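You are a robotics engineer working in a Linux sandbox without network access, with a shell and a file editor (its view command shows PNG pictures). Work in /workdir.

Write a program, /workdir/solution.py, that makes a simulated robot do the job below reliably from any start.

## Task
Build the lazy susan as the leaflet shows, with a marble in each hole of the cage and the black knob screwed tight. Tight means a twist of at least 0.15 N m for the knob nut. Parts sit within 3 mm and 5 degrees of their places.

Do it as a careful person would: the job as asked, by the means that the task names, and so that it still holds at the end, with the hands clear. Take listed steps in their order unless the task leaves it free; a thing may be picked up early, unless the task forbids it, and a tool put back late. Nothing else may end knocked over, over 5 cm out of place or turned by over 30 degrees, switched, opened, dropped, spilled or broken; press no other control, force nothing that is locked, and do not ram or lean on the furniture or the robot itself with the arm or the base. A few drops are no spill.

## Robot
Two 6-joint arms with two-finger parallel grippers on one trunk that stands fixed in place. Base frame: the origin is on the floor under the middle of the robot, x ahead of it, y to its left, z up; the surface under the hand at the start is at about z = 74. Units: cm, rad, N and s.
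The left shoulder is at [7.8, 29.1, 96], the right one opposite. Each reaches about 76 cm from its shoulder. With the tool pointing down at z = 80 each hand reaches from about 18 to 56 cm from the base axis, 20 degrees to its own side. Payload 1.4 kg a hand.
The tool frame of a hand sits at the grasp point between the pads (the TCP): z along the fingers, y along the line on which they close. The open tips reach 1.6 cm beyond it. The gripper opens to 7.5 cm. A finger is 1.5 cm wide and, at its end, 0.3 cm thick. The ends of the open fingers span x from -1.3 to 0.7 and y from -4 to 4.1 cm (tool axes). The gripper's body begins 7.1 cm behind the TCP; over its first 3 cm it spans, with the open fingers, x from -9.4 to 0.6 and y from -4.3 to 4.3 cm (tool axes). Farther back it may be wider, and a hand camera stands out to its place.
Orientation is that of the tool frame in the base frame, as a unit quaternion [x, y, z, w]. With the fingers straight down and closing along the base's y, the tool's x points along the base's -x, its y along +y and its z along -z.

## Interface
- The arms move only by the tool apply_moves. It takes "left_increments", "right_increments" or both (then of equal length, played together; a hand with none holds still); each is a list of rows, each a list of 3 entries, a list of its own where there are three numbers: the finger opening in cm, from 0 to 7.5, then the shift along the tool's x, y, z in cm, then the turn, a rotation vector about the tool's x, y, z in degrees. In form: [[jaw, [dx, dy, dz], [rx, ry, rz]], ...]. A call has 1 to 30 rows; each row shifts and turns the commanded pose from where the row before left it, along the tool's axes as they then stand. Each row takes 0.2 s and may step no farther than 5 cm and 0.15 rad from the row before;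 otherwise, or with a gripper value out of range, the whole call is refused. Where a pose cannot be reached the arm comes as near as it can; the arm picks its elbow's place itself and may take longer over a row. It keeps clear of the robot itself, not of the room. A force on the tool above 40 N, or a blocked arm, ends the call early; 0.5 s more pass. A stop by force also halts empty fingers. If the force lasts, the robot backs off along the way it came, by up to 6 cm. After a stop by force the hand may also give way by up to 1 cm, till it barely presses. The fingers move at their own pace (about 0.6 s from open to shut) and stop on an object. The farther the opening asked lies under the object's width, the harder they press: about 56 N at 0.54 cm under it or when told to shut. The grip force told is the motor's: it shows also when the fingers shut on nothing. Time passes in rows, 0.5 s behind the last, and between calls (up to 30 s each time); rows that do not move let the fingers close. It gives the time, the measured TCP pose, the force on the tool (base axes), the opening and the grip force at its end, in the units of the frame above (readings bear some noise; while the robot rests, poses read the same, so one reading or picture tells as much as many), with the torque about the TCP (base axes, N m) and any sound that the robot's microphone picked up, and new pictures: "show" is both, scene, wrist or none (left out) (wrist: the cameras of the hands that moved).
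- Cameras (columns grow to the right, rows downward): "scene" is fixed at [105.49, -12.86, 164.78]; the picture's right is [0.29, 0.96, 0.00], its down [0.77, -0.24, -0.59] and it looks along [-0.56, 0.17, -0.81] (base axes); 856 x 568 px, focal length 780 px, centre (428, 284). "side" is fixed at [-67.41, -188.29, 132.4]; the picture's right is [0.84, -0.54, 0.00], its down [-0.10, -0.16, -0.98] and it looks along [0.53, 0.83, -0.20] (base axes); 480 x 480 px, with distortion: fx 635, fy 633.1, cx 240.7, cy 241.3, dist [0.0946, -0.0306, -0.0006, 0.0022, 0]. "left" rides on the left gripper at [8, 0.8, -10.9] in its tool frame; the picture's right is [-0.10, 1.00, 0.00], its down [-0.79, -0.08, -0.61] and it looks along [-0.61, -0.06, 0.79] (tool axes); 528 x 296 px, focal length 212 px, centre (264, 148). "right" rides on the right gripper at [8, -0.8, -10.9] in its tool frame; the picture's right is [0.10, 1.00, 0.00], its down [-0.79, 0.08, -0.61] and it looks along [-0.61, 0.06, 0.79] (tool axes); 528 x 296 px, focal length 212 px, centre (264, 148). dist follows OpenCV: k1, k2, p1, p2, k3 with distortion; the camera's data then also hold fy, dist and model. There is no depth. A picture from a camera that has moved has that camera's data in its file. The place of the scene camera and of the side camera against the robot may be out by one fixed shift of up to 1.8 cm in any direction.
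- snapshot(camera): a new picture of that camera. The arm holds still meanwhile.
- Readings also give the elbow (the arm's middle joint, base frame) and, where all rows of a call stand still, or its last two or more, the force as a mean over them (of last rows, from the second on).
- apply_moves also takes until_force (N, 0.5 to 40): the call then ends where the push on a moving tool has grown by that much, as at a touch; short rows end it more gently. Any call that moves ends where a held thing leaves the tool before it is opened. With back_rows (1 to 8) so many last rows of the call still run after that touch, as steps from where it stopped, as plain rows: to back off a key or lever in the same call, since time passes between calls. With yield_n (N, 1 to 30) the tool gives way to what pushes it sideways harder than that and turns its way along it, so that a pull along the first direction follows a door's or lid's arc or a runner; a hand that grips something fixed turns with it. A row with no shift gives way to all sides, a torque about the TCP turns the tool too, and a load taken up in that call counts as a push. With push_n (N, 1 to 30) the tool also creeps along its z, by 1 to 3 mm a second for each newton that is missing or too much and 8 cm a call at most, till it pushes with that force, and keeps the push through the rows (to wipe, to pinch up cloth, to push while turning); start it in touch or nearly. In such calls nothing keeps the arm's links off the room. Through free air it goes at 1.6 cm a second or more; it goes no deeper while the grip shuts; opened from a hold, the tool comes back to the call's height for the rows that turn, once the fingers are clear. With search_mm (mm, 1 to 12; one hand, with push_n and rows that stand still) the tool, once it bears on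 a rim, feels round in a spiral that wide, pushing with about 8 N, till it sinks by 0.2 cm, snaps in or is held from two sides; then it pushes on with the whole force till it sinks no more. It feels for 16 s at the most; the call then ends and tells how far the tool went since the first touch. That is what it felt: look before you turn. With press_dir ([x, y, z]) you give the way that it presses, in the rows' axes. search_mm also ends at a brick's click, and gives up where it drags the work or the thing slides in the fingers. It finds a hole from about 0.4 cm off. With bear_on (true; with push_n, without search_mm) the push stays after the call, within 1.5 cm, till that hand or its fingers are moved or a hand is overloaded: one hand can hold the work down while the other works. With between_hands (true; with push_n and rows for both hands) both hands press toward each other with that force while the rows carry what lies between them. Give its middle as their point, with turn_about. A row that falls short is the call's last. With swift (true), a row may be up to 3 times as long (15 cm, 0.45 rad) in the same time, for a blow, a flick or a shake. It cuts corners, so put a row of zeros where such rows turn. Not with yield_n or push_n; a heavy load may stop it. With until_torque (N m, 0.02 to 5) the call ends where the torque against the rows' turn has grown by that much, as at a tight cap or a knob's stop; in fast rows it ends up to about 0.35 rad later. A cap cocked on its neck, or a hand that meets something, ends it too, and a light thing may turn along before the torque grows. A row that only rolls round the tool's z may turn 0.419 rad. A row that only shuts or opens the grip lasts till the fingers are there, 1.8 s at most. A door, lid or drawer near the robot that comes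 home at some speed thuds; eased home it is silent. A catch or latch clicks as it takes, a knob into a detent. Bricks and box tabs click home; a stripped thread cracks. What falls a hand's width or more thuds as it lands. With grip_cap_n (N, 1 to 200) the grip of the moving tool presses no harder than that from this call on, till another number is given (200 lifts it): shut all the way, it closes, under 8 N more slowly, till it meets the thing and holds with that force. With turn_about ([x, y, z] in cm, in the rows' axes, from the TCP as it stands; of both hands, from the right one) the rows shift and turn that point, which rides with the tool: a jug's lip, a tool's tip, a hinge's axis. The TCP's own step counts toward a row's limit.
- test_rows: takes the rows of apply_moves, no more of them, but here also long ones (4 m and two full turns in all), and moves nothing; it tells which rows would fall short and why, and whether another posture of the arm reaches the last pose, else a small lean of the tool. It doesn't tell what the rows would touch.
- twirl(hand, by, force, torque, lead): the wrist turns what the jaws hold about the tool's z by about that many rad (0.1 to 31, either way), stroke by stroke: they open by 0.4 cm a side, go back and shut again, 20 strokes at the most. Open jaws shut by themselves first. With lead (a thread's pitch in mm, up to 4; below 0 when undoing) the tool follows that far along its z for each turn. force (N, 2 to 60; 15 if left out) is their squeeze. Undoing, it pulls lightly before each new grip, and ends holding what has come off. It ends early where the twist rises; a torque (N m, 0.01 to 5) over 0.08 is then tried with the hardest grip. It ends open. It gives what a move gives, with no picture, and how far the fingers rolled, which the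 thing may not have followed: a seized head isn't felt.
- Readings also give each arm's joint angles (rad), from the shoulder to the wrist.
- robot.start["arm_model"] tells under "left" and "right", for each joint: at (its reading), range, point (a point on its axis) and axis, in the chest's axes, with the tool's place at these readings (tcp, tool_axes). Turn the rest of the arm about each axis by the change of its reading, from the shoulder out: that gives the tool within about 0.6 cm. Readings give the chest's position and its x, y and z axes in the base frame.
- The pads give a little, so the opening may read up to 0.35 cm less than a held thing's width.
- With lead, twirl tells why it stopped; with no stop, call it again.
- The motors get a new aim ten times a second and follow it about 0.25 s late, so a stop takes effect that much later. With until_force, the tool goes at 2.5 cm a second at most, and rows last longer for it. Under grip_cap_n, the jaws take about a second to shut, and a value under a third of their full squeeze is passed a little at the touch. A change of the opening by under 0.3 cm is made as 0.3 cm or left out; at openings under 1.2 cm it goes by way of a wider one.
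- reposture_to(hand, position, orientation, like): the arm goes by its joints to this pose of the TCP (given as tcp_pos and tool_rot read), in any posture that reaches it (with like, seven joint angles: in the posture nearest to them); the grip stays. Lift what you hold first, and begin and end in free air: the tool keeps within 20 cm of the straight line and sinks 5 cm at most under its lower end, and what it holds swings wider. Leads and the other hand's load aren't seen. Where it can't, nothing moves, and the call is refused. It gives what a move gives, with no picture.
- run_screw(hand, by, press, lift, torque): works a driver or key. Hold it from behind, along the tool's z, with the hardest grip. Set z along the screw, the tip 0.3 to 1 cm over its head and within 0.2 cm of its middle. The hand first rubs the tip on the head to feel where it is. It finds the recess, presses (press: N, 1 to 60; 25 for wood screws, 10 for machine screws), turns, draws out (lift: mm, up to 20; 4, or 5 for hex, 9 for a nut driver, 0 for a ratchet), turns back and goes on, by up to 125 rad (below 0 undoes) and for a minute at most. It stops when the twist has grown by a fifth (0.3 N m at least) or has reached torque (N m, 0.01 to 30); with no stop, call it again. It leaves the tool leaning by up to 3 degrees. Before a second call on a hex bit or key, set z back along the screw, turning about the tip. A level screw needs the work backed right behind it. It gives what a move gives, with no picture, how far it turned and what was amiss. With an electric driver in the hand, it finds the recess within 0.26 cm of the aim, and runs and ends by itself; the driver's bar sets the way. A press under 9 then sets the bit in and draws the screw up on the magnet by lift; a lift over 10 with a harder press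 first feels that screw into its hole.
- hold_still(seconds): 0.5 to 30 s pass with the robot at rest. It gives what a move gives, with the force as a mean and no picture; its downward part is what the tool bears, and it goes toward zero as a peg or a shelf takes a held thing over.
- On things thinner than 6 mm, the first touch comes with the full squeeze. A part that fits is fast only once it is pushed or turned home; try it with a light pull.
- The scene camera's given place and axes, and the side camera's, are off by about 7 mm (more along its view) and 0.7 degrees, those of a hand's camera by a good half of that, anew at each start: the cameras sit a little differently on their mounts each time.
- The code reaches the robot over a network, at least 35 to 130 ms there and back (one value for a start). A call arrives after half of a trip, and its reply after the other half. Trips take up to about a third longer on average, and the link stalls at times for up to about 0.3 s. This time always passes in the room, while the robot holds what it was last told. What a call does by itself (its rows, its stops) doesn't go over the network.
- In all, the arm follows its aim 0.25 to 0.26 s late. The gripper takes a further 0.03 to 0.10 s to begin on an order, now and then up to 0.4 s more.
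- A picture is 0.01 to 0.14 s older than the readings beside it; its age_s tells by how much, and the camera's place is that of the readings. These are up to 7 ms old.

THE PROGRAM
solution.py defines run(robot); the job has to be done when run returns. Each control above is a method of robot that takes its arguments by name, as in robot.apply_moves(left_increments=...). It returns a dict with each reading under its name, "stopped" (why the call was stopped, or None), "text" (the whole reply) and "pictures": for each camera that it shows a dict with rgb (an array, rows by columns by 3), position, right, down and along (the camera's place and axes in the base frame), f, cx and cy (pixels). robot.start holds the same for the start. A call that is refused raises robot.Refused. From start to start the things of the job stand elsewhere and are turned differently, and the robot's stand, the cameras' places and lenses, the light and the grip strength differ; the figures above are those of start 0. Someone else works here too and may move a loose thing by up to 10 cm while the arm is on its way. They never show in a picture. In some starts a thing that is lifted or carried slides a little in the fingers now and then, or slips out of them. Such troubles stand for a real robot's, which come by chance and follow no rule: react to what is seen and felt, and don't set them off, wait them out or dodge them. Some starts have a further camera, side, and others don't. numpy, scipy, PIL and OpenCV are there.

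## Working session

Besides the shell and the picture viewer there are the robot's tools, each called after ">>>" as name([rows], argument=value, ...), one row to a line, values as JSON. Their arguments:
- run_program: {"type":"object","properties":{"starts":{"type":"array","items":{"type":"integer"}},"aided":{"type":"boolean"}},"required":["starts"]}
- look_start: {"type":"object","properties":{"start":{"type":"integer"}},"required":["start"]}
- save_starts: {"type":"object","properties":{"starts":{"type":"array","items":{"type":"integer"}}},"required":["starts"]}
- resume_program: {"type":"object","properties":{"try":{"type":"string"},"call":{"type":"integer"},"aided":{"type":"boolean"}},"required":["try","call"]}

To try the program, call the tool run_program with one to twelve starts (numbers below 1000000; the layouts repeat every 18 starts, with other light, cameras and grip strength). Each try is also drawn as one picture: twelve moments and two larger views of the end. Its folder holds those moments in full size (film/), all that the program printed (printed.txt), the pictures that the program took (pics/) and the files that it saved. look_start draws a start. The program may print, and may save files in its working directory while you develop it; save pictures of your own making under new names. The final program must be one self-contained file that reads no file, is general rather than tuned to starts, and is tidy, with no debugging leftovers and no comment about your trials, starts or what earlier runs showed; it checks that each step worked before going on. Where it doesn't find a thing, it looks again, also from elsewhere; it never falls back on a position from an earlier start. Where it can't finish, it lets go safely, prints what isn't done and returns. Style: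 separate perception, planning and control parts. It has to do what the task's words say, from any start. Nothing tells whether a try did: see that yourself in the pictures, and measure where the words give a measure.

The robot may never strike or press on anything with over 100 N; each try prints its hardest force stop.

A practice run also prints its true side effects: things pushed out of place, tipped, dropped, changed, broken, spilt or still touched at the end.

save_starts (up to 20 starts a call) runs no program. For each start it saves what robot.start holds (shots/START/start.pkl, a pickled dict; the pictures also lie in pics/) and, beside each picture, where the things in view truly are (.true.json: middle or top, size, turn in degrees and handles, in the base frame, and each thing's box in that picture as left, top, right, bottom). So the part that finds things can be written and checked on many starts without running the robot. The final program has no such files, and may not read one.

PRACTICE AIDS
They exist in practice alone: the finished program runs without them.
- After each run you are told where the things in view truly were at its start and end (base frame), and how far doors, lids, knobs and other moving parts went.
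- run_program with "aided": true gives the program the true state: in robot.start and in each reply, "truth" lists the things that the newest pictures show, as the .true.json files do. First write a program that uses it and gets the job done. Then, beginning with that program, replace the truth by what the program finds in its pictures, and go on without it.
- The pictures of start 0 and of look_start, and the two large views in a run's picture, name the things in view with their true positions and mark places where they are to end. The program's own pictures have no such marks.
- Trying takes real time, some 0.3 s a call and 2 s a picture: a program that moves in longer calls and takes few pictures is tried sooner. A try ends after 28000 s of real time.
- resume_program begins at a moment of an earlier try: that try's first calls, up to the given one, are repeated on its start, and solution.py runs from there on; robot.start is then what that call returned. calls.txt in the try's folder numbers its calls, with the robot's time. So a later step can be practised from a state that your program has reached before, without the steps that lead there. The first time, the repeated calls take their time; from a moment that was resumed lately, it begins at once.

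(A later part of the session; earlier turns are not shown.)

>>> run_program(starts=[4028,4031,4017,4026], aided=true)

```text
start 4028: the program ran to its end; ended at 861 s after 581 calls; force stops 0; side effects: none; picture: runs/034_start4028/film.png
truly, at the start (base frame, cm): turntable base middle [54.3, -11.7, 78.8], turned -1.0 degrees; bush middle [65.5, -47.0, 77.3], turned -90.0 degrees; marble cage middle [62.0, -35.0, 75.6], turned -90.0 degrees; marble middle [39.4, -28.2, 75.1], turned -153.0 degrees; marble middle [48.7, -28.9, 76.2], turned 113.0 degrees; marble middle [32.5, -38.9, 75.1], turned -158.0 degrees; marble middle [39.6, -33.0, 75.1], turned 42.0 degrees; marble middle [48.2, -34.0, 76.2], turned -144.0 degrees; marble middle [32.4, -43.8, 75.1], turned -68.0 degrees; turntable top middle [52.5, 13.8, 76.2], turned -87.0 degrees; thick washer middle [58.0, -47.0, 75.0], turned -90.0 degrees; knob nut middle [47.4, -44.9, 76.6], turned -88.0 degrees; yellow t-shirt middle [51.7, -68.7, 76.3], its own corners (two of the hem, then the upper outer ends) [[53.7, -77.5, 74.2], [59.6, -70.5, 75.5], [60.5, -63.1, 75.1], [41.6, -72.1, 74.1]], the middle of its top edge [55.0, -57.9, 75.4], 24% lying open; turntable tray middle [52.5, 13.8, 74.7], turned -87.0 degrees; marble tray middle [56.5, -38.5, 75.0], turned -90.0 degrees
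truly, at the end (base frame, cm): turntable base middle [28.4, -3.3, 78.8], turned 0.0 degrees; bush middle [28.4, -3.3, 78.8], turned -30.0 degrees; marble cage middle [28.4, -3.3, 77.0], turned -39.0 degrees; marble middle [22.6, -5.5, 77.1], turned 137.0 degrees; marble middle [34.2, -1.0, 77.1], turned -132.0 degrees; marble middle [27.5, -9.4, 77.1], turned -126.0 degrees; marble middle [23.6, 0.6, 77.1], turned 177.0 degrees; marble middle [33.3, -7.2, 77.1], turned -100.0 degrees; marble middle [29.3, 2.9, 77.1], turned 12.0 degrees; turntable top middle [28.3, -3.3, 79.8], turned -131.0 degrees; thick washer middle [58.0, -47.0, 75.0], turned -90.0 degrees; knob nut middle [47.4, -44.9, 76.6], turned -88.0 degrees; marble tray middle [56.5, -38.5, 75.0], turned -90.0 degrees; turntable tray middle [52.5, 13.8, 74.7], turned -87.0 degrees
The lazy susan is built.

start 4031: the program ran to its end; ended at 734 s after 433 calls; force stops 0; side effects: none; picture: runs/034_start4031/film.png
truly, at the start (base frame, cm): turntable base middle [49.8, -3.1, 78.8], turned 39.0 degrees; bush middle [65.5, -42.0, 77.3], turned -90.0 degrees; marble cage middle [62.0, -30.0, 75.6], turned -90.0 degrees; marble middle [50.5, -25.0, 75.9], turned 180.0 degrees; marble middle [50.5, -29.8, 75.9], turned 180.0 degrees; marble middle [50.3, -37.9, 75.7], turned -91.0 degrees; marble middle [45.7, -25.0, 75.9], turned 180.0 degrees; marble middle [45.7, -29.8, 75.9], turned 180.0 degrees; marble middle [45.9, -41.4, 75.7], turned -11.0 degrees; turntable top middle [54.6, 27.4, 76.2], turned -81.0 degrees; thick washer middle [58.0, -42.0, 75.0], turned -90.0 degrees; knob nut middle [39.8, -36.9, 76.0], turned 120.0 degrees; yellow t-shirt middle [51.7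, -63.7, 76.3], its own corners (two of the hem, then the upper outer ends) [[53.7, -72.5, 74.2], [59.6, -65.5, 75.5], [60.5, -58.1, 75.1], [41.6, -67.1, 74.1]], the middle of its top edge [55.0, -52.9, 75.4], 24% lying open; marble tray middle [56.5, -33.5, 75.0], turned -90.0 degrees; turntable tray middle [54.6, 27.4, 74.7], turned -81.0 degrees
truly, at the end (base frame, cm): turntable base middle [32.5, 1.0, 78.8], turned 40.0 degrees; bush middle [32.5, 1.0, 78.7], turned -22.0 degrees; marble cage middle [32.6, 1.1, 77.1], turned -35.0 degrees; marble middle [37.6, -2.6, 77.1], turned -173.0 degrees; marble middle [27.6, 4.7, 77.1], turned -117.0 degrees; marble middle [27.0, -1.5, 77.1], turned -70.0 degrees; marble middle [38.3, 3.6, 77.1], turned -171.0 degrees; marble middle [33.2, 7.3, 77.1], turned -125.0 degrees; marble middle [32.0, -5.0, 77.1], turned 84.0 degrees; turntable top middle [32.6, 1.0, 79.8], turned -125.0 degrees; thick washer middle [58.0, -42.0, 75.0], turned -90.0 degrees; knob nut middle [39.8, -36.9, 76.0], turned 120.0 degrees; turntable tray middle [54.6, 27.4, 74.7], turned -81.0 degrees; marble tray middle [56.5, -33.5, 75.0], turned -90.0 degrees; yellow t-shirt middle [51.7, -63.7, 76.3], its own corners (two of the hem, then the upper outer ends) [[53.7, -72.5, 74.2], [59.6, -65.5, 75.5], [60.5, -58.1, 75.1], [41.6, -67.1, 74.1]], the middle of its top edge [55.0, -52.9, 75.4], 24% lying open
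The lazy susan is built.

start 4017: the program ran to its end; ended at 758 s after 500 calls; force stops 0; side effects: none; picture: runs/034_start4017/film.png
truly, at the start (base frame, cm): turntable base middle [54.8, 4.0, 78.8], turned -92.0 degrees; bush middle [65.5, -32.0, 77.3], turned -90.0 degrees; marble cage middle [62.0, -20.0, 75.6], turned -90.0 degrees; marble middle [48.3, -6.1, 75.1], turned 22.0 degrees; marble middle [39.0, -21.1, 75.1], turned 83.0 degrees; marble middle [34.7, -27.4, 75.1], turned 162.0 degrees; marble middle [49.8, -20.2, 76.2], turned -67.0 degrees; marble middle [45.7, -19.8, 75.9], turned 180.0 degrees; marble middle [52.0, -31.4, 75.7], turned 81.0 degrees; turntable top middle [54.9, 34.2, 76.2], turned -90.0 degrees; thick washer middle [58.0, -32.0, 75.0], turned -90.0 degrees; knob nut middle [43.8, -31.5, 76.6], turned -10.0 degrees; yellow t-shirt middle [51.7, -53.7, 76.3], its own corners (two of the hem, then the upper outer ends) [[53.7, -62.5, 74.2], [59.6, -55.5, 75.5], [60.5, -48.1, 75.1], [41.6, -57.1, 74.1]], the middle of its top edge [55.0, -42.9, 75.4], 24% lying open; turntable tray middle [54.9, 34.2, 74.7], turned -90.0 degrees
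truly, at the end (base frame, cm): turntable base middle [31.2, -1.0, 78.8], turned -92.0 degrees; bush middle [31.2, -1.0, 78.7], turned -37.0 degrees; marble cage middle [31.2, -1.0, 77.0], turned -54.0 degrees; marble middle [28.7, -6.7, 77.1], turned 46.0 degrees; marble middle [33.8, 4.6, 77.1], turned 120.0 degrees; marble middle [37.5, -0.3, 77.1], turned -159.0 degrees; marble middle [27.7, 4.1, 77.1], turned -21.0 degrees; marble middle [34.8, -6.1, 77.1], turned -155.0 degrees; marble middle [25.1, -1.4, 77.1], turned 157.0 degrees; turntable top middle [31.2, -0.9, 79.8], turned -149.0 degrees; thick washer middle [58.0, -32.0, 75.0], turned -90.0 degrees; knob nut middle [43.8, -31.5, 76.6], turned -10.0 degrees; turntable tray middle [54.9, 34.2, 74.7], turned -90.0 degrees; marble tray middle [56.5, -23.5, 75.0], turned -90.0 degrees; yellow t-shirt middle [51.7, -53.7, 76.3], its own corners (two of the hem, then the upper outer ends) [[53.7, -62.5, 74.2], [59.6, -55.5, 75.5], [60.5, -48.1, 75.1], [41.6, -57.1, 74.1]], the middle of its top edge [55.0, -42.9, 75.4], 24% lying open
The lazy susan is built.

start 4026: the program ran to its end; ended at 707 s after 434 calls; force stops 0; side effects: none; picture: runs/034_start4026/film.png
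truly, at the start (base frame, cm): turntable base middle [53.7, 1.6, 78.8], turned -119.0 degrees; bush middle [65.5, -37.0, 77.3], turned -90.0 degrees; marble cage middle [62.0, -25.0, 75.6], turned -90.0 degrees; marble middle [45.9, -26.5, 76.2], turned -56.0 degrees; marble middle [39.9, -20.4, 75.1], turned -11.0 degrees; marble middle [47.5, -38.7, 75.7], turned 140.0 degrees; marble middle [50.5, -24.8, 75.9], turned 60.0 degrees; marble middle [53.5, -35.9, 75.7], turned -80.0 degrees; marble middle [36.3, -28.3, 75.1], turned 24.0 degrees; turntable top middle [55.4, 31.9, 76.2], turned -94.0 degrees; thick washer middle [58.0, -37.0, 75.0], turned -90.0 degrees; knob nut middle [39.5, -36.5, 76.0], turned -103.0 degrees; yellow t-shirt middle [51.7, -58.7, 76.3], its own corners (two of the hem, then the upper outer ends) [[53.7, -67.5, 74.2], [59.6, -60.5, 75.5], [60.5, -53.1, 75.1], [41.6, -62.1, 74.1]], the middle of its top edge [55.0, -47.9, 75.4], 24% lying open; marble tray middle [56.5, -28.5, 75.0], turned -90.0 degrees
truly, at the end (base frame, cm): turntable base middle [30.0, 0.1, 78.8], turned -120.0 degrees; bush middle [30.1, 0.2, 78.7], turned -28.0 degrees; marble cage middle [30.1, 0.2, 77.1], turned -42.0 degrees; marble middle [36.1, 2.0, 77.1], turned 47.0 degrees; marble middle [28.7, -5.8, 77.1], turned 71.0 degrees; marble middle [34.8, -4.0, 77.1], turned -91.0 degrees; marble middle [31.6, 6.3, 77.1], turned 108.0 degrees; marble middle [24.2, -1.7, 77.1], turned -52.0 degrees; marble middle [25.6, 4.4, 77.1], turned 82.0 degrees; turntable top middle [30.2, 0.2, 79.8], turned -147.0 degrees; thick washer middle [58.0, -37.0, 75.0], turned -90.0 degrees; knob nut middle [39.5, -36.5, 76.0], turned -103.0 degrees; marble tray middle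 [56.5, -28.5, 75.0], turned -90.0 degrees; turntable tray middle [55.4, 31.9, 74.7], turned -94.0 degrees; yellow t-shirt middle [51.7, -58.7, 76.3], its own corners (two of the hem, then the upper outer ends) [[53.7, -67.5, 74.2], [59.6, -60.5, 75.5], [60.5, -53.1, 75.1], [41.6, -62.1, 74.1]], the middle of its top edge [55.0, -47.9, 75.4], 24% lying open
The lazy susan is built.
```

```bash
cd /workdir && ls && cp solution.py dev_last.py && cp final_a.py solution.py && wc solution.py && grep TRUE runs/034_*/say.txt | head -80
```

```text
b1.py
b2.py
b3.py
ba.pkl
ba.py
ba2.pkl
ba2.py
ba3.py
bd.py
build.py
cal0.py
cal0_data.py
dev.py
e1.py
e2.py
e3.py
e4.py
e5.py
e6.py
e7.py
e8.py
e9.py
ed.py
ev.sh
fb.py
final_a.py
fitshape.py
fm.py
j1.py
jt.py
kin.py
ld.py
lv.py
mm.sh
mock.py
mock2.py
mont.py
op.py
op2.py
op3.py
p1.py
p2.py
p3.py
p4.py
pics
pj.py
pm.pkl
pm.py
pv.py
pw.py
r20.py
reach_knob.py
rf.py
runs
s.sh
sc.py
shots
show.sh
six.py
sl.py
sol_023_dev.py
solution.py
src
src_025
src_028
src_031
st.py
st2.py
st3.py
st4.py
st5.py
start0
t1.py
t2.py
t3.py
t4.py
t5.py
t6.py
t7.py
t8.py
t9.py
t_lib.py
te.py
tl.py
tp.py
ts.py
ts2.py
ts3.py
ts4.py
ts5.py
ts6.py
ts7.py
v
vis.py
w1.py
w2.py
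w3.py
w4.py
w5.py
w6.py
wb.pkl
wb.py
x2.py
x_catch.py
x_drop.py
x_short.py
x_true.py
xlib.py
z1.py
z2.py
 1907 11369 95898 solution.py
runs/034_start4017/say.txt: 342.5 c201 TRUE cage off [0. 0. 0.] h 7.38 believed [0.04 0.   7.38] lean 1.5 true [0.2 0.2 3.7] 2 stackerr [-0.88 -0.27 -4.74]
runs/034_start4017/say.txt: 356.1 c215 TRUE cage off [-0. -0.  0.] h 6.66 believed [-0.01 -0.01  6.66] lean 0.8 true [0.1 0.1 2.9] 1 stackerr [-0.88 -0.27 -4.74]
runs/034_start4017/say.txt: 735.8 c483 TRUE top off [0. 0. 0.] h 6.65 believed [-0.17  0.07  6.65] lean 2.8 true [0.  0.1 3.4] 3 stackerr [-1.05 -0.01 -4.75]
runs/034_start4026/say.txt: 349.0 c200 TRUE cage off [0. 0. 0.] h 6.64 believed [-0.02  0.09  6.64] lean 0.2 true [0.1 0.  2.9] 1 stackerr [ 0.25 -0.49 -4.78]
runs/034_start4026/say.txt: 682.6 c414 TRUE top off [0. 0. 0.] h 6.58 believed [-0.06 -0.01  6.58] lean 1.1 true [0.1 0.  3.3] 1 stackerr [ 0.06 -0.55 -4.7 ]
runs/034_start4028/say.txt: 368.3 c220 TRUE cage off [0. 0. 0.] h 6.52 believed [ 0.04 -0.02  6.52] lean 1.1 true [0.  0.1 2.7] 2 stackerr [ 1.8  -0.03 -4.73]
runs/034_start4028/say.txt: 707.1 c435 TRUE top off [0. 0. 0.] h 7.03 believed [0.36 0.35 7.03] lean 2.6 true [ 0.2 -0.4  4. ] 12 stackerr [ 1.41 -1.04 -4.79]
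runs/034_start4028/say.txt: 725.0 c453 TRUE top off [-0. -0.  0.] h 7.01 believed [0.29 0.16 7.01] lean 1.6 true [ 0.3 -0.4  4. ] 11 stackerr [ 1.41 -0.94 -4.79]
runs/034_start4028/say.txt: 742.0 c470 TRUE top off [0.18 0.   0.  ] h 7.05 believed [0.3  0.11 7.05] lean 1.8 true [ 0.3 -0.4  4. ] 11 stackerr [ 1.41 -0.84 -4.79]
runs/034_start4028/say.txt: 760.2 c488 TRUE top off [ 0.06 -0.17  0.  ] h 7.01 believed [0.26 0.06 7.01] lean 1.2 true [ 0.2 -0.5  4. ] 11 stackerr [ 1.41 -0.84 -4.79]
runs/034_start4028/say.txt: 775.3 c503 TRUE top off [-0.15 -0.11  0.  ] h 7.49 believed [-0.07 -0.1   7.49] lean 1.6 true [-0.3 -0.6  4.4] 10 stackerr [ 1.41 -0.74 -4.79]
runs/034_start4028/say.txt: 788.2 c516 TRUE top off [-0.15  0.11  0.  ] h 7.44 believed [-0.11  0.15  7.44] lean 2.1 true [-0.3 -0.5  4.5] 11 stackerr [ 1.41 -0.74 -4.79]
runs/034_start4028/say.txt: 804.1 c532 TRUE top off [0.06 0.17 0.  ] h 6.63 believed [0.15 0.22 6.63] lean 1.9 true [ 0.1 -0.2  3.5] 11 stackerr [ 1.41 -0.74 -4.79]
runs/034_start4031/say.txt: 360.1 c199 TRUE cage off [0. 0. 0.] h 6.48 believed [-0.08 -0.09  6.48] lean 0.5 true [0.  0.  2.7] 1 stackerr [-2.51  0.59 -4.71]
runs/034_start4031/say.txt: 710.1 c415 TRUE top off [0. 0. 0.] h 6.61 believed [0.06 0.04 6.61] lean 1.8 true [0.1 0.  3.4] 2 stackerr [-2.7   0.65 -4.79]
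```

```bash
cd /workdir && sed -n 1,620p solution.py
```

```text
"""Builds the lazy susan: base, bush, cage, six marbles, top, washer, knob nut.

Lengths are in cm and angles in rad. A pose is a 4 x 4 matrix in the base frame.
The sections are: geometry, part models, arm model, perception, planning, control, the job.
"""
from collections import namedtuple
from copy import copy
from itertools import islice

import cv2
import numpy as np
from scipy.spatial.transform import Rotation

# ---------------------------------------------------------------- geometry

DEG = np.pi / 180
ALONG_X, ALONG_Y, UP = np.eye(3)


def unit(v):
    return v / np.maximum(np.linalg.norm(v, axis=-1, keepdims=True), 1e-9)


def rotation(vector):
    return cv2.Rodrigues(np.asarray(vector, float))[0]


def rotation_vector(matrix):
    return Rotation.from_matrix(matrix).as_rotvec()


def make_pose(place=(0, 0, 0), axes=None):
    pose = np.eye(4)
    pose[:3, 3] = place
    if axes is not None:
        pose[:3, :3] = axes
    return pose


def upright(place, yaw=0.0):
    return make_pose(place, rotation(yaw * UP))


def inverse(pose):
    return make_pose(-pose[:3, :3].T @ pose[:3, 3], pose[:3, :3].T)


def apply(pose, points):
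    return np.asarray(points, float) @ pose[:3, :3].T + pose[:3, 3]


def moved(pose, shift, turn=(0, 0, 0)):
    """The pose shifted, and turned about its own origin, along the base's axes."""
    return make_pose(pose[:3, 3] + shift, rotation(turn) @ pose[:3, :3])


def raised(pose, height):
    return moved(pose, height * UP)


def difference(a, b):
    """The shift and turn that take pose b to pose a."""
    return np.r_[a[:3, 3] - b[:3, 3], rotation_vector(a[:3, :3] @ b[:3, :3].T)]


def lever(offset):
    """Maps a small shift and turn about a point to the same motion about a point `offset` away."""
    matrix = np.eye(6)
    matrix[:3, 3:] = np.cross(np.eye(3), offset).T
    return matrix


def spread(across, up, lean, spin):
    """Covariance of a pose from its standard deviations."""
    return np.diag(np.square([across, across, up, lean, lean, spin]))


def turned_covariance(covariance, axes):
    both = np.kron(np.eye(2), axes)
    return both @ covariance @ both.T


def lean_of(pose):
    """The angle between a pose's z axis and the vertical."""
    return np.arccos(np.clip(pose[2, 2], -1, 1))


def levelled(pose):
    """The pose turned the shortest way so that its z axis is vertical."""
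    return moved(pose, 0, unit(np.cross(pose[:3, 2], UP)) * lean_of(pose))


def tool_axes(yaw, tilt, roll=0.0):
    """Fingers that point down and `tilt` forward along the heading `yaw`; with no roll they close level."""
    return rotation(yaw * UP) @ rotation([0, -tilt, 0]) @ rotation(roll * UP) @ np.diag([-1.0, 1.0, -1.0])


def heading(vector):
    return np.arctan2(vector[1], vector[0])


def yaw_of(tool):
    return np.arctan2(-tool[0, 1], tool[1, 1])


def apart(a, b):
    """Level distance between two points."""
    return np.hypot(a[0] - b[0], a[1] - b[1])


# ---------------------------------------------------------------- part models

TABLE_Z = 74.0

# How the colour changes across an edge, outward from the part's axis (weights of log R, G, B).
ANY = (0.0, 0.0, 0.0)
BRIGHTER, DARKER = (0.4, 0.4, 0.2), (-0.4, -0.4, -0.2)
BLUER, REDDER = (-0.8, 0.0, 0.8), (0.8, 0.0, -0.8)
WHITER, WOODIER = (-0.5, 0.1, 0.8), (0.5, -0.1, -0.8)
WARMER = (0.9, 0.2, -0.3)

Solid = namedtuple("Solid", "inner outer low high")
# A ring's `near` tone holds on the half toward the eye; None stands for an edge too faint to use.
Ring = namedtuple("Ring", "radius z near far at", defaults=[(0, 0)])
Wall = namedtuple("Wall", "radius low high tone")
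Ball = namedtuple("Ball", "radius z tone at", defaults=[(0, 0)])
# The colour on a circle about the axis, as ranges of what View.colours measures; glare may wash out a shiny one.
Paint = namedtuple("Paint", "radius z blueness yellowness brightness shiny", defaults=[(-9, 9)] * 3 + [False])
# The point `height` up a part's axis goes `depth` beyond the TCP, and the tips stay above the height `floor`.
Grip = namedtuple("Grip", "height depth floor opening width force")
Outline = namedtuple("Outline", "points tangents outward tones groups")


def subset(outline, keep):
    return Outline(*(field[keep] for field in outline))


def placed(outline, pose):
    turn = pose[:3, :3].T
    return Outline(apply(pose, outline.points), outline.tangents @ turn, outline.outward @ turn, *outline[3:])


def hidden(points, eye, solids):
    """Which points the solids, all about the z axis, hide from the eye."""
    covered, ray = np.zeros(len(points), bool), eye - points
    climb = np.where(abs(ray[:, 2]) < 1e-6, 1e-6, ray[:, 2])
    nearest = -(points * ray)[:, :2].sum(1) / np.maximum((ray[:, :2] ** 2).sum(1), 1e-9)
    for solid in solids:
        ends = np.array([solid.low + 0.03 - points[:, 2], solid.high - 0.03 - points[:, 2]]) / climb
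        enter, leave = np.maximum(ends.min(0), 0), np.minimum(ends.max(0), 1)
        along = np.array([enter, leave, np.clip(nearest, enter, np.maximum(enter, leave))])
        radii = np.linalg.norm(points[:, :2] + along[..., None] * ray[:, :2], axis=-1)
        covered |= (leave > enter) & (radii[2] < solid.outer - 0.03) & (radii.max(0) > solid.inner + 0.03)
    return covered


def circle(first, second, radius, spacing):
    """Unit vectors outward from and along a circle, about `spacing` apart."""
    count = int(np.clip(2 * np.pi * radius / spacing, 10, 120))
    angles = (np.arange(count)[:, None] + 0.5) * 2 * np.pi / count
    return np.cos(angles) * first + np.sin(angles) * second, np.cos(angles) * second - np.sin(angles) * first


def trace(feature, eye, spacing):
    """Points, tangents, outward directions and tones of one feature as seen from the eye."""
    if isinstance(feature, Wall):
        toward, distance = unit(eye * [1, 1, 0]), max(np.hypot(*eye[:2]), 1.01 * feature.radius)
        ahead = feature.radius / distance
        length = (feature.high - feature.low) * distance / np.linalg.norm(eye)
        count = int(np.clip(length / spacing, 2, 30))
        sides = np.repeat([[-1.0], [1.0]], count, 0)
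        outward = ahead * toward + sides * np.sqrt(1 - ahead ** 2) * np.cross(UP, toward)
        heights = np.tile(np.linspace(feature.low, feature.high, count + 2)[1:-1], 2)
        points = feature.radius * outward + heights[:, None] * UP
        return points, np.tile(UP, (2 * count, 1)), outward, np.tile(feature.tone, (2 * count, 1))
    centre = np.r_[feature.at, feature.z]
    toward = unit(eye - centre)
    side = unit(np.cross(UP, toward + 1e-6))
    if isinstance(feature, Ball):
        outward, tangents = circle(side, np.cross(toward, side), feature.radius, spacing)
        ahead = feature.radius / np.linalg.norm(eye - centre)
        points = centre + feature.radius * (ahead * toward + np.sqrt(1 - ahead ** 2) * outward)
        return points, tangents, outward, np.tile(feature.tone, (len(points), 1))
    outward, tangents = circle(side, np.cross(UP, side), feature.radius, spacing)
    points = centre + feature.radius * outward
    near = (outward * (eye - points)).sum(1) > 0
    keep = np.where(near, feature.near is not None, feature.far is not None)
    tones = np.where(near[:, None], feature.near or ANY, feature.far or ANY)
    return points[keep], tangents[keep], outward[keep], tones[keep]


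class Shape:
    """A body of revolution about its z axis, with the origin under its foot.

    `facets` is how far it is from round, and `proof` the share of its edges that a picture has to bear out.
    """

    spins, tries, wobble = [0.0], 12, 0.5 * DEG

    def __init__(self, name, solids, features, paint=None, grip=None, silhouette=False, facets=0.0, proof=0.55):
        self.name, self.solids, self.features, self.paint, self.grip = name, solids, features, paint, grip
        self.silhouette, self.facets, self.proof = silhouette, facets, proof
        self.radius = max(solid.outer for solid in solids)
        self.height = max(solid.high for solid in solids)

    def outline(self, eye, spacing):
        """The edges that can be seen from the eye, in the shape's own frame."""
        traces = [trace(feature, eye, spacing) for feature in self.features]
        groups = np.repeat(np.arange(len(traces)), [len(t[0]) for t in traces])
        outline = Outline(*(np.concatenate(field) for field in zip(*traces)), groups)
        covered = hidden(outline.points, eye, self.solids)
        if self.silhouette:
            covered |= hidden(outline.points, 2 * outline.points - eye, self.solids)
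        return subset(outline, ~covered)

    def centred(self):
        """The shape with only those features that don't depend on its turn about the axis."""
        shape = copy(self)
        shape.features = [feature for feature in self.features if not any(getattr(feature, "at", ()))]
        return shape


class Toppled(Shape):
    """A part that lies on its side or stands on its head, with the origin under the point where it is gripped.

    `looks` is the shape that it shows as, `shine` higher up than it is. `tops` are the directions of the ends
    that may be its top, and `spins` its turns that look different.
    """

    MIDDLE, tries, wobble = 2.8, 4, 5 * DEG

    def __init__(self, part, looks, tops, spins, paint, shine=0.0):
        self.part, self.looks, self.tops, self.spins = part, looks, np.array(tops), spins
        lean = np.arccos(tops[0][2])
        middle = np.interp(lean, [np.pi / 2, np.pi], [part.radius, part.height - self.MIDDLE])
        self.stance = make_pose((middle + shine) * UP, rotation([0, lean, 0])) @ make_pose(-self.MIDDLE * UP)
        grip = part.grip._replace(height=middle, depth=0.2, floor=0.2, opening=5.5)
        super().__init__(part.name, [Solid(0, self.MIDDLE, 0, 2 * middle)], looks.features, paint, grip,
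                         silhouette=True, facets=looks.facets, proof=0.6)

    def outline(self, eye, spacing):
        return placed(self.looks.outline(apply(inverse(self.stance), eye), spacing), self.stance)


def lifted(items, rise):
    """Solids or features, set higher by `rise`."""
    return [item._replace(**{key: getattr(item, key) + rise for key in ("z", "low", "high") if key in item._fields})
            for item in items]


HOLES = [(6.2 * np.cos(k * np.pi / 3), 6.2 * np.sin(k * np.pi / 3)) for k in range(6)]
BOLT_TIP = 9.6

BASE = Shape("base", [Solid(0, 9.5, 0, 2.0), Solid(0, 0.4, 2.0, BOLT_TIP)],
             [Ring(5.0, 2.0, WHITER, WHITER), Ring(7.4, 2.0, WOODIER, WOODIER), Ring(9.5, 2.0, None, ANY),
              Ring(9.5, 0, BRIGHTER, None)],
             Paint(6.2, 2.0, (-1.25, 0.7)), Grip(6.0, 0.0, 2.0, 4.0, 0.75, 200))
BUSH = Shape("bush", [Solid(0.45, 1.0, 0, 5.5)],
             [Ring(0.45, 5.5, BRIGHTER, BRIGHTER), Ring(1.0, 5.5, WOODIER, WOODIER), Wall(1.0, 0, 5.5, ANY),
              Ring(1.0, 0, ANY, None)],
             Paint(0.72, 5.5, (-1.5, 0.7), brightness=(-1.5, 9)), Grip(4.2, 0.0, 0.0, 4.0, 1.9, 200), proof=0.62)
CAGE = Shape("cage", [Solid(1.04, 8.1, 0, 0.71), Solid(1.04, 1.9, 0.71, 2.0)],
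             [Ring(8.11, 0.71, DARKER, WOODIER), Ring(1.04, 2.0, BRIGHTER, BRIGHTER)]
             + [Ring(1.17, 0.71, BRIGHTER, BRIGHTER, hole) for hole in HOLES],
             Paint(4.2, 0.71, (-1.15, 0.7)), Grip(1.55, 1.0, 0.78, 6.0, 3.7, 200))
MARBLE = Shape("marble", [Solid(0, 0.7, 0.4, 1.8), Solid(0, 1.0, 0.8, 1.4)], [Ball(1.05, 1.1, REDDER)],
               Paint(0.55, 1.1, (0.3, 9)), Grip(1.1, 0.85, 0.2, 3.6, 2.1, 15))
TOP = Shape("top", [Solid(1.05, 11.1, 0, 1.2), Solid(10.7, 11.1, 1.2, 2.3), Solid(1.05, 2.19, 1.2, 2.97)],
            [Ring(11.15, 2.1, DARKER, None), Ring(11.36, 2.07, None, ANY), Ring(10.74, 2.3, None, BRIGHTER),
             Ring(10.43, 1.22, None, DARKER), Ring(2.2, 2.97, DARKER, None), Ring(2.2, 1.3, BRIGHTER, None),
             Ring(1.05, 3.2, BRIGHTER, BRIGHTER)],
            Paint(6.2, 1.2, (-3.0, -0.5)), Grip(2.3, 1.0, 1.3, 6.5, 4.3, 200))
WASHER = Shape("washer", [Solid(0.45, 1.6, 0, 0.9)],
               [Ring(1.585, 0.9, ANY, ANY), Ring(1.585, 0, BLUER, None), Ring(0.45, 0.9, BRIGHTER, BRIGHTER)],
               Paint(1.05, 0.9, yellowness=(0.7, 9), shiny=True), Grip(0.55, 1.25, 0.07, 5.0, 3.1, 200), proof=0.7)
KNOB = Shape("knob", [Solid(0, 1.14, 0, 2.0), Solid(0, 1.73, 2.0, 3.69), Solid(0, 1.4, 3.69, 4.1)],
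             [Ring(1.4, 4.1, None, ANY), Ring(1.73, 3.69, None, WARMER), Wall(1.73, 2.0, 3.69, WARMER),
              Ring(1.73, 2.0, WARMER, None), Wall(1.14, 0, 1.35, WARMER), Ring(1.14, 0, WARMER, None)],
             Paint(0.9, 2.3, (-1.15, 0.7), brightness=(-9, 0.2)), Grip(3.0, 0.6, 2.2, 5.5, 3.4, 25),
             silhouette=True, facets=0.04, proof=0.6)

# The flanks of a lying bush mirror what it lies on, so it shows as the grey band along its back.
LESS_GREY = (0.67, -0.03, -0.8)
BUSH_BAND = Shape("bush", [Solid(0, 0.72, 0, 5.5)],
                  [Wall(0.72, 0, 2.75, LESS_GREY), Wall(0.72, 2.75, 5.5, LESS_GREY)]
                  + [Ring(0.72, z, LESS_GREY, LESS_GREY) for z in (0, 5.5)], silhouette=True, facets=0.15)
KNOB_ALL_ROUND = Shape("knob", KNOB.solids,
                       [Ring(*ring, WARMER, WARMER) for ring in ((1.14, 0), (1.73, 2.0), (1.73, 3.69), (1.4, 4.1))]
                       + [Wall(1.14, 0, 1.35, WARMER), Wall(1.73, 2.0, 3.69, WARMER)], silhouette=True, facets=0.04)
SPINS = np.arange(0, 360, 15) * DEG
TOPPLED = {BUSH: [Toppled(BUSH, BUSH_BAND, [ALONG_X, -ALONG_X], SPINS[:12], Paint(0.3, 1.4, (-0.6, 0.7)), 0.3)],
           KNOB: [Toppled(KNOB, KNOB_ALL_ROUND, [ALONG_X], SPINS, KNOB.paint._replace(z=1.7)),
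                  Toppled(KNOB, KNOB_ALL_ROUND, [-UP], SPINS[:1], KNOB.paint._replace(z=1.3))]}

# How high each part's foot lies over the table when it sits in its place.
SEATS = {BUSH: 2.0, CAGE: 2.08, MARBLE: 2.0, TOP: 4.2, WASHER: 7.45, KNOB: 8.35}


def stances(part):
    """The shapes that a loose part may show as."""
    return [part, *TOPPLED.get(part, [])]


def assembly(parts, filled=()):
    """The base with these parts on it and marbles in these holes, with the edges that then show."""
    solids = BASE.solids + [solid for part in parts for solid in lifted(part.solids, SEATS[part])]
    if TOP in parts:
        features = lifted(TOP.features[:-1], SEATS[TOP])
        features += lifted(WASHER.features[:2], SEATS[WASHER]) if WASHER in parts else []
    elif CAGE in parts:
        empty = [feature for feature in CAGE.features[2:] if feature.at not in filled]
        marbles = [MARBLE.features[0]._replace(at=hole) for hole in filled]
        features = BASE.features[2:] + lifted(CAGE.features[:1] + empty, SEATS[CAGE]) + lifted(marbles, SEATS[MARBLE])
    else:
        features = BASE.features
    clear = 0.2 + max([7.5] + [SEATS[part] + part.height for part in parts])
    return Shape("stack", solids, features, grip=BASE.grip._replace(height=clear + 0.6, depth=1.0, floor=clear))


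# A finger's corners in the tool frame, with y counted outward from its pad.
FINGER = np.array([[-4.61, 0, -4.43], [-1.18, 0, 0.7], [-0.27, 0, 1.52], [0.46, 0, 1.58], [0.65, 0.24, 1.44],
< truncated lines 322-347 >
... for y in (-4.8, 4.8)])


# ---------------------------------------------------------------- arm model

JOINTS = [0, 1, 3, 4, 5, 6]
# A level thing on the table as a hand's camera saw it. Sightings with one `landmark` share its place.
Sighting = namedtuple("Sighting", "joints reading in_camera covariance landmark")


class ArmModel:
    """One arm's kinematics as its motors tell them, and the learnt errors of those readings."""

    # Joint offsets, give under the arm's weight, camera shift and turn, the foot's shift and turn.
    ERROR_SIGMA = np.r_[np.array([0.5, 1, 1, 3, 3, 3]) * DEG, np.array([0.15, 0.2, 0.5, 1]) * DEG,
                        [0.1] * 3, [0.3 * DEG] * 3, 0.2, 0.2, 0.4, 0.4 * DEG, 0.7 * DEG, 0.2 * DEG]
    LINK_MASSES = np.array([1.4, 1.0, 0.5, 0.9])
    HAND_CORNERS = [[x, side * y, z] for side in (-1, 1)
                    for x, y, z in [(0, 4.5, 0), (1, 7, -7), (-7, 6, -8), (9.5, 0, -10.5)]]

    def __init__(self, start, side, mount):
        model = start["arm_model"][side]
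        chest = make_pose(start["chest position"], np.array(start["chest axes"]).T)
        self.home = np.array(model["at"])[JOINTS]
        self.limits = np.array(model["range"])[JOINTS]
        self.points = apply(chest, np.array(model["point"])[JOINTS])
        self.axes = unit(np.array(model["axis"])[JOINTS] @ chest[:3, :3].T)
        axes = Rotation.from_matrix(np.array(model["tool_axes"]).T).as_matrix()
        self.tool = chest @ make_pose(model["tcp"], axes)
        self.foot = self.points[0]
        self.errors = np.zeros(len(self.ERROR_SIGMA))
        self.covariance = np.diag(self.ERROR_SIGMA ** 2)
        self.mount = mount
        self.sightings = []
        self.origin = np.zeros(3)

    def chain(self, joints):
        """The tool's pose, and each joint's axis and a point on it."""
        turn, shift, axes, points = np.eye(3), np.zeros(3), [], []
        for axis, point, angle in zip(self.axes, self.points, joints - self.home):
            axes.append(turn @ axis)
            points.append(turn @ point + shift)
            turn = turn @ rotation(axis * angle)
            shift = points[-1] - turn @ point
        return make_pose(shift, turn) @ self.tool, np.array(axes), np.array(points)

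    @staticmethod
    def jacobian(place, axes, points):
        return np.r_[np.cross(axes, place - points).T, axes.T]

    def solve(self, pose, guess=None):
        """Joint angles for a pose as read, or None where it is out of reach."""
        if guess is None:
            guess = self.home.copy()
            guess[1:] = 0.4, 1.5, 1.0, 1.57, 0
            swing = heading(pose[:3, 3] - self.foot) - heading(self.points[3] - self.foot)
            guess[0] += swing * self.axes[0, 2]
        joints, weight = guess.copy(), np.array([1, 1, 1, 20, 20, 20])
        for _ in range(30):
            tool, axes, points = self.chain(joints)
            miss = weight * difference(pose, tool)
            if np.linalg.norm(miss) < 2e-3:
                return joints
            slope = weight[:, None] * self.jacobian(tool[:3, 3], axes, points)
            step = np.linalg.solve(slope.T @ slope + 0.05 * np.eye(6), slope.T @ miss)
            joints = np.clip(joints + step / max(1, 2 * abs(step).max()), *self.limits.T)
        return None

    def swing(self, joints, point, shift):
        """The tool's turn when the three big joints alone shift a point that rides on it."""
        _, axes, points = self.chain(joints)
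        slope = self.jacobian(point, axes[:3], points[:3])
        return slope[3:] @ np.linalg.solve(slope[:3], shift)

    def weight_moments(self, joints):
        """Roughly the moments (N m) that the arm's weight puts on its joints."""
        tool, axes, points = self.chain(joints)
        centres = [points[1:3].mean(0), points[2:4].mean(0), points[4], points[5] + 4 * tool[:3, 2]]
        moments = np.zeros(6)
        for joint, first in zip((1, 2, 3, 4), (0, 1, 2, 3)):
            arm = self.LINK_MASSES[first:] @ (centres[first:] - points[joint])
            moments[joint] = axes[joint] @ np.cross(arm, -0.098 * UP)
        return moments

    def correct(self, joints, tool):
        """The camera's true pose for a tool pose as read, and its derivatives by the errors."""
        e, moments = self.errors, self.weight_moments(joints)
        bent, axes, points = self.chain(joints + e[:6] + np.r_[0, e[6:10], 0] * moments)
        foot = moved(make_pose(self.foot), e[16:19] + self.origin, e[19:22]) @ make_pose(-self.foot)
        flange = foot @ bent @ inverse(self.chain(joints)[0]) @ tool
        camera = flange @ moved(self.mount, e[10:13], e[13:16])
        by_joint = self.jacobian(camera[:3, 3], axes, points)
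        slope = np.c_[by_joint, (by_joint * moments)[:, 1:5], np.kron(np.eye(2), flange[:3, :3]),
                      lever(camera[:3, 3] - self.foot)]
        return camera, slope

    def true_tool(self, joints, tool):
        return self.correct(joints, tool)[0] @ inverse(self.mount)

    def as_read(self, pose, guess=None):
        """The reading and the joint angles at which the fingers truly have this pose."""
        tool, joints = pose, guess
        if joints is None:
            joints = self.solve(moved(pose, 6 * unit(self.foot - pose[:3, 3])))
        for _ in range(3):
            if joints is None:
                break
            read = self.chain(joints)[0]
            tool = read @ inverse(self.true_tool(joints, read)) @ pose
            joints = self.solve(tool, joints)
        return tool, joints

    def reaches(self, pose, margin=2.0):
        """Whether the arm gets to this pose with a margin to stretch farther and to turn every joint."""
        joints = self.as_read(moved(pose, margin * self.outward(pose[:3, 3])))[1]
        return joints is not None and (abs(joints[:, None] - self.limits) > 0.05).all()

    def clears_body(self, pose):
        """Whether the hand keeps off the arm's own column and off the beam that carries both arms."""
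        corners = apply(pose, self.HAND_CORNERS) - self.foot
        by_beam, by_column = corners[corners[:, 2] < -5.4], corners[corners[:, 2] < 15]
        return (by_beam[:, 0] > 11).all() and (np.hypot(*by_column.T[:2]) > 7.5).all()

    def outward(self, point):
        return unit((point - self.foot) * [1, 1, 0])

    def bearing(self, point):
        return heading(point - self.foot)

    def learn(self, sighting):
        """Fits the errors so that all sightings so far show their landmarks level, on the table and in one place."""
        self.sightings.append(sighting)
        landmarks = sorted({s.landmark for s in self.sightings})
        count = len(self.errors)
        known = np.diag(np.r_[self.ERROR_SIGMA ** -2, np.full(2 * len(landmarks), 1e-8)])
        for _ in range(3):
            equations = [self.equations(s, np.equal(landmarks, s.landmark)) for s in self.sightings]
            slopes, misses = (np.array(field) for field in zip(*equations))
            pull, trust = -known[:, :count] @ self.errors, np.ones(len(misses))
            for _ in range(4):
                normal = known + np.einsum("k,kia,kib->ab", trust, slopes, slopes)
                step = np.linalg.solve(normal, pull + np.einsum("k,kia,ki->a", trust, slopes, misses))
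                trust = 1 / (1 + ((misses - slopes @ step) ** 2).sum(1) / 15)
            self.errors = self.errors + step[:count]
        self.covariance = np.linalg.inv(normal)[:count, :count]

    def equations(self, sighting, landmark):
        """A sighting's five whitened equations in the errors and the landmarks' places."""
        camera, slope = self.correct(sighting.joints, sighting.reading)
        seen = camera @ sighting.in_camera
        outward = lever(seen[:3, 3] - camera[:3, 3])
        noise = (sighting.covariance + outward @ spread(0.08, 0.08, 0.15 * DEG, 0.15 * DEG) @ outward.T)[:5, :5]
        whiten = np.linalg.inv(np.linalg.cholesky(noise))
        miss = np.r_[TABLE_Z * UP - seen[:3, 3], np.cross(seen[:3, 2], UP)[:2]]
        return whiten @ np.c_[(outward @ slope)[:5], -np.kron(landmark, np.eye(5, 2))], whiten @ miss


# ---------------------------------------------------------------- perception

GAMMA = 2.2
# Where something is believed to be; `support` is the share of its edges in view that a picture bore out.
Thing = namedtuple("Thing", "shape pose covariance support", defaults=[0.0])


class View:
    """A hand camera's picture, its pose with the covariance `doubt`, and the fingers that hide part of it."""

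    def __init__(self, picture, camera, doubt, tool=None, opening=0.0):
        self.light = cv2.GaussianBlur((picture["rgb"].astype("f4") / 255) ** GAMMA, (0, 0), 0.6)
        self.camera, self.eye, self.doubt, self.tool, self.opening = camera, camera[:3, 3], doubt, tool, opening
        self.focal, self.centre = picture["f"], np.array([picture["cx"], picture["cy"]]) - 0.5
        self.size = np.array(self.light.shape[1::-1])
        self.gradients = {}
        self.fingers, self.rack = np.zeros((2, *self.light.shape[:2]), np.uint8)
        if tool is not None:
            fingers, rack = Fingers(opening).hulls()
            for mask, corners in [(self.fingers, piece) for piece in fingers] + [(self.rack, rack)]:
                hull = cv2.convexHull(np.int32(np.round(self.project(apply(tool, corners)))))
                cv2.fillPoly(mask, [hull], 1)
                cv2.polylines(mask, [hull], True, 1, 7)
        self.brightness = np.median(self.light.mean(2)[(self.fingers | self.rack) == 0])

    def project(self, points):
        local = (points - self.eye) @ self.camera[:3, :3]
        return self.focal * local[..., :2] / np.maximum(local[..., 2:], 0.5) + self.centre

    def pixel_size(self, point):
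        return max((point - self.eye) @ self.camera[:3, 2], 5.0) / self.focal

    def doubt_at(self, point):
        """The covariance that the camera's own uncertain pose lends to a thing at this point."""
        outward = lever(point - self.eye)
        return outward @ self.doubt @ outward.T

    def cells(self, pixels):
        column, row = np.moveaxis(np.clip(np.round(pixels), 0, self.size - 1).astype(int), -1, 0)
        return row, column

    def shows(self, points, dark=False):
        """Which points lie in the picture and clear of the hand; a dark thing is lost against the fingers."""
        pixels = self.project(points)
        cells = self.cells(pixels)
        free = self.fingers[cells] == 0
        if self.tool is not None and not dark:
            free |= abs((points - self.tool[:3, 3]) @ self.tool[:3, 1]) < self.opening / 2 - 0.25
        return free & (self.rack[cells] == 0) & ((pixels >= 3) & (pixels < self.size - 3)).all(-1)

    def hides(self, points, things, margin):
        """Which points lie behind any of these things."""
        covered = np.zeros(len(points), bool)
        for thing in things:
            back = inverse(thing.pose)
            grown = [Solid(0, s.outer + margin, s.low - margin / 2, s.high + margin / 2) for s in thing.shape.solids]
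            covered |= hidden(apply(back, points), apply(back, self.eye), grown)
        return covered

    def edges(self, shape, pose, spacing, blockers):
        """A shape's outline in the base frame, with its pixels and their normals."""
        size = self.pixel_size(pose[:3, 3])
        outline = placed(shape.outline(apply(inverse(pose), self.eye), spacing * size), pose)
        outline = subset(outline, ~self.hides(outline.points, blockers, 2 * size))
        pixels = self.project(outline.points)
        normals = unit(self.project(outline.points + 0.01 * outline.tangents) - pixels)[:, ::-1] * [1, -1]
        away = self.project(outline.points + 0.01 * outline.outward) - pixels
        return outline, pixels, normals * np.where((away * normals).sum(1) < 0, -1, 1)[:, None]

    def gradient(self, blur):
        """Steps of log colour along the columns and the rows."""
        if blur not in self.gradients:
            smooth = cv2.GaussianBlur(np.log(self.light + 0.01), (0, 0), blur) * (blur + 0.7)
            self.gradients[blur] = np.stack([cv2.Sobel(smooth, -1, 1, 0), cv2.Sobel(smooth, -1, 0, 1)], 2) / 4
        return self.gradients[blur]

    def find_edges(self, pixels, normals, tones, reach):
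        """For each pixel, the offset along its normal of the likeliest edge, and that edge's contrast."""
        offsets = np.arange(-reach - 1, reach + 1.01, 0.5)
        line = pixels[:, None] + offsets[:, None] * normals[:, None]
        beside = normals[:, None, ::-1] * [1, -1]
        profile = sum(cv2.remap(self.light, (line + k * beside).astype("f4"), None, cv2.INTER_CUBIC,
                                borderMode=cv2.BORDER_REPLICATE) for k in (-1, 0, 1)) / 3
        steps = (profile[:, 2:] - profile[:, :-2]) / (abs(profile.mean(1, keepdims=True)) + 0.01)
        response = np.where(tones.any(1)[:, None], (steps * tones[:, None]).sum(-1),
                            0.55 * np.linalg.norm(steps, axis=-1))
        before, middle, after = response[:, :-2], response[:, 1:-1], response[:, 2:]
        offsets = offsets[2:-2]
        liking = np.sqrt(np.maximum(middle, 0)) * np.exp(-0.5 * (offsets / reach) ** 2)
        liking *= (middle >= before) & (middle > after)
        best = np.arange(len(pixels)), liking.argmax(1)
        bend = np.minimum(before[best] - 2 * middle[best] + after[best], -1e-6)
        between = np.clip(0.25 * (before[best] - after[best]) / bend, -0.5, 0.5)
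        return offsets[best[1]] + between, np.where(liking[best] > 0, middle[best], 0)

    def colours(self, points):
        """The logs of blueness, yellowness and brightness (against the whole picture's) at these points."""
        red, green, blue = np.moveaxis(self.light[self.cells(self.project(points))] + 0.004, -1, 0)
        return np.log([blue / red, green ** 2 / (red * blue), (red + green + blue) / (3 * self.brightness)])

    def clutter(self, points, sharp_only=False):
        """How strong an edge shows at each point (0 to 1); unseen points count as doubtful."""
        cells = self.cells(self.project(points))
        fine, coarse = (np.sqrt((self.gradient(blur)[cells] ** 2).sum((-1, -2)) / 3) for blur in (1.0, 3.0))
        strength = 1.6 * fine - 0.8 * coarse if sharp_only else fine
        return np.where(self.shows(points, dark=True), np.clip((strength - 0.12) / 0.2, 0, 1), 0.1)


def painted(view, shape, pose, shifts=np.zeros((1, 3))):
    """Whether the picture has the shape's colour at each of these shifts of a pose."""
    paint = shape.paint
    points = apply(pose, paint.radius * circle(ALONG_X, ALONG_Y, 1, 0.5)[0] + paint.z * UP) + shifts[:, None]
    shown = view.shows(points)
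    colours = view.colours(points)
    right = np.all([(low < value) & (value < high) for value, (low, high) in zip(colours, paint[2:5])], 0)
    right |= paint.shiny & (colours[2] > 0.25)
    return (right & shown).sum(1) > 0.6 * shown.sum(1)
```

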